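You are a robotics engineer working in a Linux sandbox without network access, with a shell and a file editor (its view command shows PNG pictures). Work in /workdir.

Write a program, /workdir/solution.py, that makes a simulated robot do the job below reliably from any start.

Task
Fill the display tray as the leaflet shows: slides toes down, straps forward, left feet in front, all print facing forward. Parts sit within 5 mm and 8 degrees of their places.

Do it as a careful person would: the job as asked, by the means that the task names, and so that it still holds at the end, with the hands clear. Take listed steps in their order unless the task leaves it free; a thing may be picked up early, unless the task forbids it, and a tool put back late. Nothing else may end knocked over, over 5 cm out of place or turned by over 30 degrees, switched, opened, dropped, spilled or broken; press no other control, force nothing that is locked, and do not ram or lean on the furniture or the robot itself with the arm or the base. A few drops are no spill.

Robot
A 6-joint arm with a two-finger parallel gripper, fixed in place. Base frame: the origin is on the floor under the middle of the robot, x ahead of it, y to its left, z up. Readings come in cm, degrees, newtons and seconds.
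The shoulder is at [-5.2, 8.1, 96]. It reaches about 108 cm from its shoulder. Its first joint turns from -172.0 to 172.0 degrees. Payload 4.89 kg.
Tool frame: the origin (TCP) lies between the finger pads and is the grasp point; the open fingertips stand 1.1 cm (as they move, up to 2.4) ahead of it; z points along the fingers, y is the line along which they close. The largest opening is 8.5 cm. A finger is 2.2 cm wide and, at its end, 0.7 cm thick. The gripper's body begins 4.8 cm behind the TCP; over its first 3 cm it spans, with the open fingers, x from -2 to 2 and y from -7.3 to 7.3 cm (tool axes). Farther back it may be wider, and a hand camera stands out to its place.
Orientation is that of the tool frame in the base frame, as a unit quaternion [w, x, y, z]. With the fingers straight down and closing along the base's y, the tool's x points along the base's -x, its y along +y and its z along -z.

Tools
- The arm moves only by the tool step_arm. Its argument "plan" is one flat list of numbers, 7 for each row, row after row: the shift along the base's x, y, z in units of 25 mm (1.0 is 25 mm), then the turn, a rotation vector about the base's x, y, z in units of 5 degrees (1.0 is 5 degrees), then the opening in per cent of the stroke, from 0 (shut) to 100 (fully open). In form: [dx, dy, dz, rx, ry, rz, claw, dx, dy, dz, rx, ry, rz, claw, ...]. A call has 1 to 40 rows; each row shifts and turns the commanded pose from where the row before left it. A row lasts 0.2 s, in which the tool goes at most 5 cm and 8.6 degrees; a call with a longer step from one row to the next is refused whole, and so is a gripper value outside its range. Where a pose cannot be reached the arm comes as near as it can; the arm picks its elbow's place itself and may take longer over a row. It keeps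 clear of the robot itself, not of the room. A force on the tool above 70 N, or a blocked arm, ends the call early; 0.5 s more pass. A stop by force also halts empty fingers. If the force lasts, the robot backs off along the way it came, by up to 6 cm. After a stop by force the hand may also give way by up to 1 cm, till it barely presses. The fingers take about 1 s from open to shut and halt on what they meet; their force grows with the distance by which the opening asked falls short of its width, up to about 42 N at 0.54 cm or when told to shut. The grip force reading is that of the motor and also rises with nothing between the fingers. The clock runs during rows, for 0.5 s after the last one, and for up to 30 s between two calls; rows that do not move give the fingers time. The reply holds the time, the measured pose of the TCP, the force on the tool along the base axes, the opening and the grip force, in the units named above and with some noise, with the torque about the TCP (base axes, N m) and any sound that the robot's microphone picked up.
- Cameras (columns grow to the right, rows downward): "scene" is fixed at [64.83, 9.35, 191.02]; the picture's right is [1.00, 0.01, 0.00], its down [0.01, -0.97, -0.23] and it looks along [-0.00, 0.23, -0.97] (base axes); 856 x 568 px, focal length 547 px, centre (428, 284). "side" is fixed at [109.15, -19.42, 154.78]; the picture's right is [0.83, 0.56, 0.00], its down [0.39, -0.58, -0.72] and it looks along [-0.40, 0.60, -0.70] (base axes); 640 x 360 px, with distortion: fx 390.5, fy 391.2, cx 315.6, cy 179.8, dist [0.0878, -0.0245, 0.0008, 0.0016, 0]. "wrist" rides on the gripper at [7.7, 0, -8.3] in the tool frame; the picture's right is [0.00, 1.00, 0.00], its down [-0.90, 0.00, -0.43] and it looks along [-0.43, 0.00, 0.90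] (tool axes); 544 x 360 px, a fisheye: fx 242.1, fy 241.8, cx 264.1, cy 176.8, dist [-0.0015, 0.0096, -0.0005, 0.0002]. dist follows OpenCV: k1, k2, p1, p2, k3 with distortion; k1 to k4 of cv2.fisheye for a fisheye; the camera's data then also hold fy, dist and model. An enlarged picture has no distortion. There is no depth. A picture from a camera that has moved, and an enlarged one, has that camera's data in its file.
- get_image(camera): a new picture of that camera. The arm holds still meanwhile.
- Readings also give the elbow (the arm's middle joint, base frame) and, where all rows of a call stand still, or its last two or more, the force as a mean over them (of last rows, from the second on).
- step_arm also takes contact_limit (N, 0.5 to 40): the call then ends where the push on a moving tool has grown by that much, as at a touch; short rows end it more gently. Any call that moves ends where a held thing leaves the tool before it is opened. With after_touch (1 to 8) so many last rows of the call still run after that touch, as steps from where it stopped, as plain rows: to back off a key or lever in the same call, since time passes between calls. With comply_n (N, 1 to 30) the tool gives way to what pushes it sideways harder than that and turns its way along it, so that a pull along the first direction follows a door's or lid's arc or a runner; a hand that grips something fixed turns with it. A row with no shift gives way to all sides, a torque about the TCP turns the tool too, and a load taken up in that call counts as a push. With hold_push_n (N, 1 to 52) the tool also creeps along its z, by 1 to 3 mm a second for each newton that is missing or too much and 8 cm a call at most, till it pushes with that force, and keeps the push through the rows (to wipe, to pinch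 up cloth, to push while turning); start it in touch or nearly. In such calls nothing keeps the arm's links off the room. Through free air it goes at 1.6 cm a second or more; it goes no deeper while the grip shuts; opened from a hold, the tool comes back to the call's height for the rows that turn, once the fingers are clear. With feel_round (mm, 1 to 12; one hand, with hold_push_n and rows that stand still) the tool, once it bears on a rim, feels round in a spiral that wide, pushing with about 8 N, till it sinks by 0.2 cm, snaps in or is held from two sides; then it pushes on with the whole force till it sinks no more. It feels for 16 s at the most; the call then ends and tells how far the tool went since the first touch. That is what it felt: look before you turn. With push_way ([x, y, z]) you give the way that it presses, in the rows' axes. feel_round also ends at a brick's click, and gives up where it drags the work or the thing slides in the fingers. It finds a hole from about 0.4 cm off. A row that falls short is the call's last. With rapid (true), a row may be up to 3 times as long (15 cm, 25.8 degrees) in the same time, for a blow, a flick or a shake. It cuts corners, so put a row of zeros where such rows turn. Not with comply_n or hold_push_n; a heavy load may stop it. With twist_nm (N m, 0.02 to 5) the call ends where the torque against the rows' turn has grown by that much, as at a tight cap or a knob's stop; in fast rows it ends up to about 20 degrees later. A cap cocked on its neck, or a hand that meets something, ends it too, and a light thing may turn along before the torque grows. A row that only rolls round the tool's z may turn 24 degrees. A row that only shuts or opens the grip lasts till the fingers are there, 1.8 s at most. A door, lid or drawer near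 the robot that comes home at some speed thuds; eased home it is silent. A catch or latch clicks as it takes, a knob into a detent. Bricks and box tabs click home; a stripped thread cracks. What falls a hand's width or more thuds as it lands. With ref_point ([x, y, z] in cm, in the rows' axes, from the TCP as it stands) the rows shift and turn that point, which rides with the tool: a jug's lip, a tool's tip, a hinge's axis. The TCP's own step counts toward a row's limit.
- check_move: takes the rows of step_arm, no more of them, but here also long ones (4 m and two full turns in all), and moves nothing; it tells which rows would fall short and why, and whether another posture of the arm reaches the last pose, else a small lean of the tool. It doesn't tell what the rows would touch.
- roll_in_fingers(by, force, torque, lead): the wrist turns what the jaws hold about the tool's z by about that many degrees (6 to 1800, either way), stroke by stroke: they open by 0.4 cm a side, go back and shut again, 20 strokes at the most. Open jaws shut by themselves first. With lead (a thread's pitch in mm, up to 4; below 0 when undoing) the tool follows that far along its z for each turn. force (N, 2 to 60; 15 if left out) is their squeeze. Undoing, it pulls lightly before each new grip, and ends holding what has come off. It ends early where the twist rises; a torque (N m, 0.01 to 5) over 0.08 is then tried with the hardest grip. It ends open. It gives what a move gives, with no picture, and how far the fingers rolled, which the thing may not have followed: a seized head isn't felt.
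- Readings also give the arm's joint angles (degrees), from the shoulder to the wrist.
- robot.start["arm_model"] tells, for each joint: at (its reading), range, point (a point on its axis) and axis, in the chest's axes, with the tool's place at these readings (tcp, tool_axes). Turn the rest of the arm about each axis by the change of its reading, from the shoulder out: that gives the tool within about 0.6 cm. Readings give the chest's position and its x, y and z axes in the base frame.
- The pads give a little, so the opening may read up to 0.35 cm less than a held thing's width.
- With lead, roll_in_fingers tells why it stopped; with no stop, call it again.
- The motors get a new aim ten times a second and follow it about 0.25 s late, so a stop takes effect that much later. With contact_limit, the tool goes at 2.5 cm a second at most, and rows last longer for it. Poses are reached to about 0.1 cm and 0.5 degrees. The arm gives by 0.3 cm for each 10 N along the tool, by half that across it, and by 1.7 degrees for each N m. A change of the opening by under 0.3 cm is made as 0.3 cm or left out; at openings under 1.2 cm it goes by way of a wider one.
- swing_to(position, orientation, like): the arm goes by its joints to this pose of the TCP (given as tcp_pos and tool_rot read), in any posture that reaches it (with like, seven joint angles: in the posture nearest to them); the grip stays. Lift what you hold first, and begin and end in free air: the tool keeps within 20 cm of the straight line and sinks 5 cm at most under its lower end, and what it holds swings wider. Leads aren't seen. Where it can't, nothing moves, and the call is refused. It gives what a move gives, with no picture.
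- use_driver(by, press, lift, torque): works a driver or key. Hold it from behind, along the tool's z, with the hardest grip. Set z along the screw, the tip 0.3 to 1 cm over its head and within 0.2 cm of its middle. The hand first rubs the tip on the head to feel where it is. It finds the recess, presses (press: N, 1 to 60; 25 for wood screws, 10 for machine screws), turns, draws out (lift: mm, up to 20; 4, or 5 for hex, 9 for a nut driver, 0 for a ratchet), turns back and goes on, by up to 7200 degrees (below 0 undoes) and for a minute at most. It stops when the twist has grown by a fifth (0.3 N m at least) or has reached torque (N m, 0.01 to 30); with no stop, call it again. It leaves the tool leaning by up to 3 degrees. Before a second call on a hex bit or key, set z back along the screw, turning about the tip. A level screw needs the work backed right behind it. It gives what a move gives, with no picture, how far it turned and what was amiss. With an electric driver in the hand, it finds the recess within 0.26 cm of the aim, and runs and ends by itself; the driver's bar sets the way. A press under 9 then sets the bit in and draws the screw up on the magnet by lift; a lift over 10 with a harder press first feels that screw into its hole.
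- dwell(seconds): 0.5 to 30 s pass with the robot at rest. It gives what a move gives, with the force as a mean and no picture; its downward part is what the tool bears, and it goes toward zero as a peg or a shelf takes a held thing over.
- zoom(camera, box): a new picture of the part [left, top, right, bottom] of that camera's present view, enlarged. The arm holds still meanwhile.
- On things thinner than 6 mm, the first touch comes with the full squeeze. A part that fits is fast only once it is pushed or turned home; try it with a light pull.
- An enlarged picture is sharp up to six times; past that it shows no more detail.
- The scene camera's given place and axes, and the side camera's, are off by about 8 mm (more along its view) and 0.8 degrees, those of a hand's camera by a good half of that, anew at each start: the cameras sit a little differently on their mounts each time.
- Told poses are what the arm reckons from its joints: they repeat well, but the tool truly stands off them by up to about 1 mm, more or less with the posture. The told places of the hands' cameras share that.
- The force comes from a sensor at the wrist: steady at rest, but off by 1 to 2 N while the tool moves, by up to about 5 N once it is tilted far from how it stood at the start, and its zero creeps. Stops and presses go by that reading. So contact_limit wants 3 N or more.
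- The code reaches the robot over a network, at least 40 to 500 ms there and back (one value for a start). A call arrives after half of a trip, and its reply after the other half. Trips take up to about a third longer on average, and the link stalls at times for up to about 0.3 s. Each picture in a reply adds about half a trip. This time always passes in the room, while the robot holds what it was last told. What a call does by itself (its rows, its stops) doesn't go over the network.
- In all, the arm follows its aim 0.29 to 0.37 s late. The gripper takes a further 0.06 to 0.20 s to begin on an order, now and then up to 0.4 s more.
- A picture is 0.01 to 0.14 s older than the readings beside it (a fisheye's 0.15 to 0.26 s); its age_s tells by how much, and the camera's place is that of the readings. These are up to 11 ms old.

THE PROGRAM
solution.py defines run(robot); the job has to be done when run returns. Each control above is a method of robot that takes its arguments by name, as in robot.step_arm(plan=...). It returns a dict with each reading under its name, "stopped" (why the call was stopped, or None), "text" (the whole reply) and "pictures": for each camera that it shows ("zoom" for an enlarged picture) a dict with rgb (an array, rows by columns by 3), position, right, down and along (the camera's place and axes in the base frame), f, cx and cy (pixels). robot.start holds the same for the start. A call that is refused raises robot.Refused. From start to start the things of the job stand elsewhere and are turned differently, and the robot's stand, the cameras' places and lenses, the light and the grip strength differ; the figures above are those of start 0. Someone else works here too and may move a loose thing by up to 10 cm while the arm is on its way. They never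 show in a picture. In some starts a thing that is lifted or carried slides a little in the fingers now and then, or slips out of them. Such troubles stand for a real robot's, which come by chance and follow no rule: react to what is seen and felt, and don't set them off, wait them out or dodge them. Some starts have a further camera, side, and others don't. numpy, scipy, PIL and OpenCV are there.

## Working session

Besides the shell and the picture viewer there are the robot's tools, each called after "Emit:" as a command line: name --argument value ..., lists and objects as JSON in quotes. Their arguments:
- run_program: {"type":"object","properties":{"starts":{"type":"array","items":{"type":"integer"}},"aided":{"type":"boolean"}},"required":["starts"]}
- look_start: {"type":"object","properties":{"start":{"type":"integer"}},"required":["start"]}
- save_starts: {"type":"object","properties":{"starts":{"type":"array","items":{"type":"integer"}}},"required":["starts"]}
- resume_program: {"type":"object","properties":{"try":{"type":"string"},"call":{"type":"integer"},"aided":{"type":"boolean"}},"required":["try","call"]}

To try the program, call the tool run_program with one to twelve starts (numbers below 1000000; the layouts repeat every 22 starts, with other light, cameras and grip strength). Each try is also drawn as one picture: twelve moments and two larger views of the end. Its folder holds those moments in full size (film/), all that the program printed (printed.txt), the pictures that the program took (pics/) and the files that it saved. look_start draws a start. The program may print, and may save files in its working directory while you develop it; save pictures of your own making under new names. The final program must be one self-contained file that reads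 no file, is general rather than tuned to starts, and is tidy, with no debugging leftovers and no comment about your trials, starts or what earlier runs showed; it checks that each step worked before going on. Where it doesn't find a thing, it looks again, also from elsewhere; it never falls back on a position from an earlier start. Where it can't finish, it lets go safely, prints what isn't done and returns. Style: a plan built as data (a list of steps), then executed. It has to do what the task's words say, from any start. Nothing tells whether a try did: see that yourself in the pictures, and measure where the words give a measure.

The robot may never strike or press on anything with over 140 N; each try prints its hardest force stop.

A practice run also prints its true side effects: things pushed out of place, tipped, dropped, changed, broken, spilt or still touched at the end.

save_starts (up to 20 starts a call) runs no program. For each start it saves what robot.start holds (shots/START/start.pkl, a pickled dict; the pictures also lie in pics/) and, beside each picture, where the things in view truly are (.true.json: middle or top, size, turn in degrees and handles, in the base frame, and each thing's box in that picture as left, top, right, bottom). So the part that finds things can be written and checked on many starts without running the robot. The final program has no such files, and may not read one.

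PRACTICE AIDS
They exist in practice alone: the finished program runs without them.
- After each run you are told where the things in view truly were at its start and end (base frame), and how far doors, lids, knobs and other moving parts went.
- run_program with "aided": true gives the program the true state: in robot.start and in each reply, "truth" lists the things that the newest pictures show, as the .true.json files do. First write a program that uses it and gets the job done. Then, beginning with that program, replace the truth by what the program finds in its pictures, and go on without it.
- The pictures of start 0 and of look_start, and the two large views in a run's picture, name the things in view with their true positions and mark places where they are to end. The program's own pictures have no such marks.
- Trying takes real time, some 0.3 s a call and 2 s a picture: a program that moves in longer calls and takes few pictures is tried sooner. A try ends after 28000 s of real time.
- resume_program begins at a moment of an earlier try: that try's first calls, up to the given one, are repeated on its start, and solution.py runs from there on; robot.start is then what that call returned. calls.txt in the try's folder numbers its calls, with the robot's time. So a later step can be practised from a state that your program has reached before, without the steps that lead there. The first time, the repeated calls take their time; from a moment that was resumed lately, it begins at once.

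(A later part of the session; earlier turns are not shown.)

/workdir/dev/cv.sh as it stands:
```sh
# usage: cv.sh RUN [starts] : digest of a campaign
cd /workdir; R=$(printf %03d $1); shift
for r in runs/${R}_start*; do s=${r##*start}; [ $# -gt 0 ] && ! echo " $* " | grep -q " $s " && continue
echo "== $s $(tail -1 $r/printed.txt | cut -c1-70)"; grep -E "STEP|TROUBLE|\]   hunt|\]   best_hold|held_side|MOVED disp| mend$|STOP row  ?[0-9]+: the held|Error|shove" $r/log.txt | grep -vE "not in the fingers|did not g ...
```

```bash
cd /workdir; sh dev/cv.sh 35
```

```text
== 123 Stopped (left short divider: the hand has no room to take it). Not don
[37   long divider [79 hunt at [ 2. -16.5 4. ] tilt 77 true 79 [79 BH 0.49 gap 2.1 tip [11.5 0.3 -1.8] room 1.3 [87 !something else came up with it  [109 hunt at [ 2.6 -17.6 4. ] tilt 76 true 78 [109 BH 0.42 gap 2.1 tip [-8.2 -0.3 -1.8] room 1.3 [114 side 0 [195   left [229 hunt at [23.5 -1. 2.3] tilt 82 true 82 [229 BH 1.18 gap 1.7 tip [ 4.7 -0.5 -0.7] room 1.0 [234 side 90 [244 side 0 [254 STOP row 4 DROP [277 hunt at [40.7 2.8 1.3] tilt 82 true 82 [277 BH 0.95 gap 1.7 tip [ 0.5 -0.5 -0.6] room -0.2 [307 hunt at [41. 3. 0.3] tilt 90 true 90 [307 !the hand has no room to take it  [333 hunt at [41. 2.9 0.4] tilt 89 true 90 [333 !the hand has no room to take it  [359 hunt at [41. 3. 0.3] tilt

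== 124 
[37   long divider [75 hunt at [ 0.9 -7.8 4.8] tilt 9 true 9 [75 BH 0.96 gap 1.7 tip [-12.7 0.3 -6.6] room 0.8 [82 !something else came up with it  [86 MOVED display tray [ 59.6 66.9 79.6 -35. 0. ] from [ 58.2 64.6 79.6 -45. 0. ] [114 hunt at [ -0.2 -10.7 1.7] tilt 72 true 72 [114 BH 0.73 gap 2.6 tip [11.5 -0.5 -1.7] room 1.3 [122 !something else came up with it  [148 hunt at [ 0.1 -11.9 2. ] tilt 72 true 73 [148 BH 1.20 gap 1.7 tip [12.8 0.5 -6.5] room 0.9 [153 side 90 [163 side 0 [238 hunt at [-0.1 -0.4 9.6] tilt 2 true 2 [238 BH 0.34 gap 1.7 tip [ 1.8 0. -1. ] room 4.3 [244 side 0 

== 125 Stopped (long divider: the hand has no room to take it). Not done: lon
[37   long divider [117 hunt at [ -2.3 -15.8 2. ] tilt 99 true 101 [117 !the hand has no room to take it  [139 hunt at [ -2.2 -15.8 2. ] tilt 99 true 101 [139 !the hand has no room to take it  [161 hunt at [ -2.2 -15.8 2. ] tilt 99 true 101 [161 !the hand has no room to take it  [183 hunt at [ -2.2 -15.9 2. ] tilt 99 true 101 [183 !the hand has no room to take it  [205 hunt at [ -2.3 -15.9 2. ] tilt 99 true 101 [205 !the hand has no room to take it  [227 hunt at [ -2.2 -15.8 2. ] tilt 99 true 101 [227 !the hand has no room to take it  [249 hunt at [ -2.2 -15.8 2. ] tilt 99 true 101 [249 !the hand has no room to take it  [271 hunt at [ -2.3 -15.8 2. ] tilt 99 true 101 [271 !the hand has no ro

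== 126 The tray is filled.
[37   long divider [121   left [155 hunt at [ 33.8 -13.1 3.7] tilt 41 true 42 [155 BH 0.07 gap 1.7 tip [ 3.5 0. -1.9] room 2.1 [162 !something else came up with it  [184 hunt at [ 33.7 -13.1 3.6] tilt 41 true 42 [184 BH 0.30 gap 1.7 tip [-0. 0. -1.] room 0.8 [191 !something else came up with it  [213 hunt at [ 33.6 -13.1 3.5] tilt 41 true 43 [213 BH 0.22 gap 1.7 tip [-2.9 0. -1.6] room 2.1 [218 side 0 [241   middle [275 hunt at [ 32.4 -10.4 3.9] tilt 48 true 48 [275 BH 0.02 gap 1.7 tip [ 1.2 0. -1.9] room 1.6 [283 !something else came up with it  [305 hunt at [ 32.4 -10.4 3.9] tilt 49 true 49 [305 BH 0.36 gap 2.1 tip [-1.5 -0.3 -1.7] room 2.0 [312 !something else came up with it  [334 hunt a

== 127 The tray is filled.
[37   long divider [95 hunt at [ 0.8 -10.3 4.9] tilt 58 true 60 [95 BH 0.65 gap 2.1 tip [-11.8 -0.3 -6.3] room 1.5 [101 side -90 [108 MOVED display tray [ 43.3 65.3 79.6 -48. 0. ] from [ 41.9 63.8 79.6 -41. 0. ] [143 hunt at [-13.6 -17.9 4.4] tilt 104 true 104 [143 BH 0.50 gap 2.1 tip [-11.6 0.3 -5.7] room 1.1 [148 side -90 [158 STOP row 4 DROP [185 hunt at [ 2.7 -16.2 15.5] tilt 90 true 90 [185 BH 0.24 gap 1.7 tip [-11.5 0. -5.7] room 19.1 [190 side -90 [201 side 0 [238   left [276 hunt at [39. -5.1 3.6] tilt 75 true 75 [276 BH 0.28 gap 2.1 tip [ 1.2 0.3 -1.8] room 0.7 [281 side 0 [302   middle [340 hunt at [41. -6.2 2.5] tilt 90 true 90 [340 BH 0.78 gap 2.6 tip [ 3.7 -0.5 -1.9] room 0.4 [3

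== 128 The tray is filled.
[37   long divider [123 hunt at [ 0.6 -11.6 1.9] tilt 107 true 107 [123 BH 0.93 gap 2.6 tip [-11.9 0.5 -7.1] room 1.2 [128 side -90 [138 side 0 [160   left [232 hunt at [ 34.2 -12.8 3.8] tilt 75 true 74 [232 BH 0.65 gap 1.7 tip [ 4.4 -0.3 -0.9] room 1.0 [240 !something else came up with it  [262 hunt at [ 34.2 -12.8 3.8] tilt 75 true 74 [262 BH 0.74 gap 2.6 tip [-3.7 0.5 -5.7] room 1.6 [268 side -90 [279 side 0 [302   middle [378 hunt at [ 45.5 -12.6 6.4] tilt 27 true 26 [378 BH 0.07 gap 1.7 tip [-3.5 0. -1.9] room 1.1 [383 side 0 [384 STOP row 29 DROP [407 hunt at [ 43.3 -17.5 2. ] tilt 77 true 76 [407 BH 0.83 gap 2.6 tip [-3.8 0.5 -5.4] room 0.2 [412 side -90 [422 side 0 [452   right [490 

== 129 Stopped (left short divider: the fingers met something on their way to
[37   long divider [85 STOP row 6 DROP [123   left [157 hunt at [21.6 -3.9 2.8] tilt 89 true 89 [157 BH 1.06 gap 2.6 tip [ 0.9 -0.5 -7.9] room 0.6 [162 side 180 [172 side 90 [182 side 0 [183 STOP row 24 DROP [206 hunt at [ 45.5 -17.6 1.4] tilt 76 true 75 [206 BH 1.25 gap 1.7 tip [ 4.8 -0.5 -1.5] room -0.2 [210 !met  [236 hunt at [ 45.5 -17.7 1.4] tilt 76 true 75 [236 BH 1.25 gap 1.7 tip [-4.8 0.5 -1.5] room -0.2 [244 !something else came up with it  [270 hunt at [ 46.2 -17.1 1.5] tilt 74 true 74 [270 !the hand has no room to take it  [296 hunt at [ 46.1 -17.2 1.5] tilt 74 true 74 [296 !the hand has no room to take it  [322 hunt at [ 46.2 -17.1 1.5] tilt 74 true 74 [322 !the hand has no room 

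== 132 The tray is filled.
[37   long divider [94 hunt at [-2.7 -9.2 6.6] tilt 29 true 29 [94 BH 0.39 gap 1.7 tip [-11.8 0. -4.4] room 1.5 [99 side -90 [109 side 0 [136   left [170 hunt at [29.1 -9.1 4.2] tilt 85 true 84 [170 BH 0.62 gap 2.1 tip [ 3.7 0.3 -7.9] room 1.1 [175 side 90 [185 side 0 [209   middle [283 hunt at [ 35.5 -11. 2.5] tilt 91 true 90 [283 BH 0.74 gap 2.6 tip [-3.7 0.5 -5.7] room 1.2 [289 side -90 [299 side 0 [322   right [356 hunt at [35.9 -8.3 2.4] tilt 98 true 96 [356 BH 1.05 gap 1.7 tip [-4.6 0.5 -3.5] room 0.9 [362 side -90 [372 side 0 

== 133 The tray is filled.
[37   long divider [119   left [153 hunt at [27.8 -7.1 2.8] tilt 94 true 94 [153 BH 1.10 gap 1.7 tip [ 4.6 -0.5 -8.5] room 0.3 [158 side 90 [168 side 0 [191   middle [264 hunt at [19.6 -5.3 2.6] tilt 91 true 91 [264 BH 1.33 gap 1.7 tip [ 0.3 0.5 -8.8] room 0.2 [269 side 180 [279 side 90 [289 side 0 [319   right [353 hunt at [31.2 -1.4 3.3] tilt 62 true 61 [353 BH 0.89 gap 1.7 tip [-4.4 0.5 -0.8] room 1.4 [358 side 0 

== 134 The tray is filled.
[37   long divider [75 hunt at [-1.1 -9.5 6. ] tilt 42 true 43 [75 BH 0.65 gap 2.1 tip [11.8 -0.3 -6.3] room 1.5 [80 side 90 [87 MOVED display tray [ 47.5 68.1 79.6 -33. 0. ] from [ 46.4 65.9 79.6 -41. 0. ] [90 side 0 [102 !the tray has moved  [140   left [194 hunt at [ 21.2 -11.7 2.3] tilt 78 true 78 [194 BH 0.65 gap 2.6 tip [-3.2 0.5 -1.6] room 1.0 [200 side 0 [224   middle [262 hunt at [ 38.2 -10.9 2.6] tilt 90 true 90 [262 BH 0.78 gap 2.6 tip [-3.7 0.5 -1.9] room 1.5 [268 side -90 [278 side 0 [301   right 
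```

```bash
cd /workdir && ls && wc -l src/*.py && mkdir -p old/src_v8 && cp src/*.py old/src_v8/ && cat src/a_core.py
```

```text
dev
old
pics
runs
shots
solution.py
src
start0
v
   249 src/a_core.py
   362 src/b_vision.py
   243 src/c_things.py
   143 src/d_cell.py
   788 src/e_parts.py
   161 src/f_slides.py
   184 src/g_job.py
  2130 total
"""Fill the display tray as the leaflet shows.

The job is the list PLAN at the end of this file. Each step finds its part with the cameras, takes
it, puts it in its place and looks whether it sits there.
Lengths are in cm, angles in degrees, and poses are 4 x 4 matrices in the base frame.
"""
from contextlib import suppress
from dataclasses import dataclass, field, replace
from functools import cache, cached_property
from itertools import product

import cv2
import numpy as np
from numpy.linalg import inv, norm
from scipy.ndimage import map_coordinates
from scipy.spatial.transform import Rotation


class Trouble(Exception):
    """Something did not go as planned."""


class EmptyHand(Trouble):
    """The fingers were told to shut, and hold nothing."""


# ---------------------------------------------------------------------------------------- poses

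X, Y, Z = np.eye(3)


def unit(v):
    return v / np.maximum(norm(v, axis=-1, keepdims=True), 1e-9)


def frame(origin, axes):
    pose = np.eye(4)
    pose[:3, :3], pose[:3, 3] = axes, origin
    return pose


def shift(x=0.0, y=0.0, z=0.0):
    return frame((x, y, z), np.eye(3))


def turn(axis, angle):
    return frame((0, 0, 0), cv2.Rodrigues(np.radians(angle) * np.asarray(axis, float))[0])


def nudge(six):
    """The pose given by a shift and a rotation vector."""
    return shift(*six[:3]) @ turn(six[3:6], 1)


def rotation_vector(pose):
    return Rotation.from_matrix(pose[:3, :3]).as_rotvec(degrees=True)


def apply(pose, points):
    return np.asarray(points, float) @ pose[:3, :3].T + pose[:3, 3]


def about(point, pose):
    """The same change of pose, made about a point."""
    return shift(*point) @ pose @ inv(shift(*point))


def at(pose):
    return pose[:3, 3]


def bearing(v):
    return np.degrees(np.arctan2(v[1], v[0]))


def heading(angle):
    return turn(Z, angle)[:3, 0]


def corners(low, high):
    return np.array(list(product(*zip(low, high))), float)


def span(low, high, step):
    return np.linspace(low, high, int(np.ceil((high - low) / step - 1e-6)) + 1)


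def grid(*ranges):
    return np.stack(np.meshgrid(*ranges, indexing="ij"), -1).reshape(-1, len(ranges)).astype(float)


# ------------------------------------------------------------------------------------------ arm

SHOULDER = np.array([6.0, 0.0, 96.0])            # where the first two axes cross
UPPER_ARM, FOREARM, SIDE_STEP, WRIST, HAND = 42.5, 39.2, 13.4, 10.0, 24.21
JOINT_RANGE = np.array([(-168, 168), (-9, 110), (0, 161), (-63, 270), (20, 160), (-173, 173)])
LINK_RADII = (7.3, 7.3, 5.5, 5.5, 5.5, 5.0)      # round the points along the arm, from the elbow on
STROKE = 8.51
DOWN = turn(Y, 180)                              # fingers down, closing along y, camera toward -x
CAMERA = np.array([7.7, 0.0, -8.26])             # in the tool frame
CAMERA_TILT = 25.5


def solve_arm(tool):
    """Joint angles for a tool pose, the reach to spare, and the points along the arm."""
    along = tool[:3, 2]
    wrist = at(tool) - HAND * along - SHOULDER
    q1 = bearing(wrist) - np.degrees(np.arcsin(min(1, SIDE_STEP / norm(wrist[:2]))))
    out, side = heading(q1), heading(q1 + 90)
    link = unit(np.cross(along, side))
    knuckle = wrist - WRIST * link
    ahead, up = knuckle @ out, knuckle[2]
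    stretch = np.hypot(ahead, up)
    q3 = np.arccos(np.clip((stretch**2 - UPPER_ARM**2 - FOREARM**2) / (2 * UPPER_ARM * FOREARM), -1, 1))
    q2 = np.arctan2(ahead, up) - np.arctan2(FOREARM * np.sin(q3), UPPER_ARM + FOREARM * np.cos(q3))
    q4 = q2 + q3 - np.arctan2(-link[2], link @ out)
    q5 = np.arccos(along @ side)
    q6 = np.arctan2(np.cross(tool[:3, 0], link) @ along, -link @ tool[:3, 0])
    elbow = UPPER_ARM * (np.sin(q2) * out + np.cos(q2) * Z)
    chain = [elbow, knuckle - (SIDE_STEP - 0.7) * side, knuckle + side, knuckle, wrist, wrist + 10 * along]
    return np.r_[q1, np.degrees([q2, q3, q4, q5, q6])], UPPER_ARM + FOREARM - stretch, SHOULDER + chain


def tool_axes(q):
    return (turn(Z, q[0]) @ turn(Y, q[1] + q[2] - q[3]) @ turn(X, 90 - q[4]) @ DOWN @ turn(Z, q[5]))[:3, :3]


def reachable(tool, spare=0.5):
    q, left, _ = solve_arm(tool)
    return left >= spare and bool(np.all((q >= JOINT_RANGE[:, 0]) & (q <= JOINT_RANGE[:, 1])))


def outward(point):
    return unit((point - SHOULDER) * (1, 1, 0))


def drawn_in(tool, spare=1.0):
    """The pose, moved toward the robot as far as the reach asks, or away from it as far as the elbow asks."""
    for _ in range(12):
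        q, left, _ = solve_arm(tool)
        if left >= spare and q[1] >= JOINT_RANGE[1, 0]:
            break
        tool = shift(*outward(at(tool)) * (left - spare - 0.05 if left < spare else 2)) @ tool
    return tool


def fingertip(gap):
    """How far the fingertips stand ahead of the TCP at this opening."""
    return np.sqrt(5.75**2 - (gap / 2 - 0.57) ** 2) - 3.3


def fingertips(gap):
    return corners((-1.1, -gap / 2 - 0.7, fingertip(gap)), (1.1, gap / 2 + 0.7, fingertip(gap)))


def hand_balls(gap):
    """Balls (x, y, z, radius) in the tool frame that cover the gripper and its camera."""
    tip, pad = fingertip(gap), gap / 2
    finger = [(x, pad + 0.35, tip - 0.35, 0.35) for x in (-0.8, 0, 0.8)]
    finger += [(x, pad + 0.6, tip - back, 0.65) for x in (-0.5, 0.5) for back in (1.5, 2.8)]
    finger += [(0, pad + 1.2, tip - 4.2, 1.3), (0, pad + 1.8, tip - 5.6, 1.5)]
    finger += [(x, y, -6.6, 1.6) for x in (-0.5, 0.5) for y in (1.2, 3.3, 4.7 + gap / 9)]
    body = [(0, 0, -9.5, 4.0), (0, 0, -13, 4.2), (4.5, 0, -11.5, 2.2), (8.3, 0, -9.7, 2.7)]
    return np.vstack([finger, np.array(finger) * (1, -1, 1, 1), body])


def distance_to(points, boxes):
    """Each point's distance from the nearest of the boxes (pose, low, high); below 0 inside one."""
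    poses, low, high = (np.array(column) for column in zip(*boxes))
    local = (points - poses[:, None, :3, 3]) @ poses[:, :3, :3]
    excess = np.maximum(low[:, None] - local, local - high[:, None])
    return np.min(norm(np.maximum(excess, 0), axis=2) + np.minimum(excess.max(2), 0), axis=0)


def clearance(tool, balls, boxes):
    """The least distance to the boxes from the arm and from balls that ride on the tool."""
    chain = solve_arm(tool)[2]
    links = np.linspace(chain[:-1], chain[1:], 6).reshape(-1, 3)
    radii = np.r_[balls[:, 3], np.linspace(LINK_RADII[:-1], LINK_RADII[1:], 6).ravel()]
    return np.min(distance_to(np.vstack([apply(tool, balls[:, :3]), links]), boxes) - radii)


def straight(start, goal, step=4.0, angle=6.0):
    """Poses along the straight line, the goal included."""
    rotation = rotation_vector(goal @ inv(start))
    count = int(max(1, np.ceil(norm(at(goal) - at(start)) / step), np.ceil(norm(rotation) / angle)))
    return [frame(at(start) + t * (at(goal) - at(start)), (turn(rotation, t) @ start)[:3, :3])
            for t in np.arange(1, count + 1) / count]


def sweep_round(start, goal):
    """Poses along an arc round the robot, on which the wrist's joints turn evenly."""
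    def polar(tool):
        offset = at(tool) - SHOULDER
        return np.r_[bearing(offset), norm(offset[:2]), offset[2], solve_arm(tool)[0]]

    a, b = polar(start), polar(goal)
    change = abs(b - a)
    turning = change[3] + abs((b - a)[4:7] @ (1, 1, -1)) + change[7] + change[8]
    count = int(max(1, change[0] / 3, norm(change[1:3]) / 3.5, turning / 8) + 1)
    stations = np.linspace(a, b, count + 1)[1:-1]
    return [drawn_in(frame(SHOULDER + s[1] * heading(s[0]) + s[2] * Z, tool_axes(s[3:]))) for s in stations] + [goal]


class Arm:
    """Moves the tool and keeps the newest readings."""

    def __init__(self, robot):
        self.robot = robot
        self._read(robot.start)
        self.gap = min(self.width, STROKE)

    def _read(self, reply):
        w, x, y, z = reply["tool_rot"]
        self.pose = frame(reply["tcp_pos"], Rotation.from_quat([x, y, z, w]).as_matrix())
        self.width = reply["width"]
        self.force = np.array(reply.get("mean force", reply["wrist_force"]), float)
        self.stopped = reply["stopped"]

    def follow(self, poses, touch=None):
        """Go through the poses and come to rest. Returns False if a touch or a stop ended the move early."""
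        rows, last = [], self.pose
        for pose in poses:
            for part in straight(last, pose, 4.8, 8.4):
                rows.append((np.r_[(at(part) - at(last)) / 2.5, rotation_vector(part @ inv(last)) / 5], part))
                last = part
        rows += [(np.zeros(6), last)] * 2
        options = {"contact_limit": float(touch)} if touch else {}
        for first in range(0, len(rows), 40):
            batch = rows[first:first + 40]
            plan = [float(value) for row, _ in batch for value in (*row, 100 * self.gap / STROKE)]
            self._read(self.robot.step_arm(plan=plan, **options))
            if self.gap == 0 and self.width < 0.15:
                raise EmptyHand("it is not in the fingers")
            if self.stopped or norm(at(self.pose) - at(batch[-1][1])) > 0.7:
                return False
        return True

    def settle(self, goal):
        """Go to a pose close by, and take out the error that the readings show."""
        for _ in range(4):
            if norm(at(self.pose) - at(goal)) < 0.04 and norm(rotation_vector(goal @ inv(self.pose))) < 0.25:
                break
            self.follow(straight(self.pose, goal, 1.5))

    def grip(self, gap):
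        self.gap = float(np.clip(gap, 0, STROKE))
        self.follow([])
        return self.width
```

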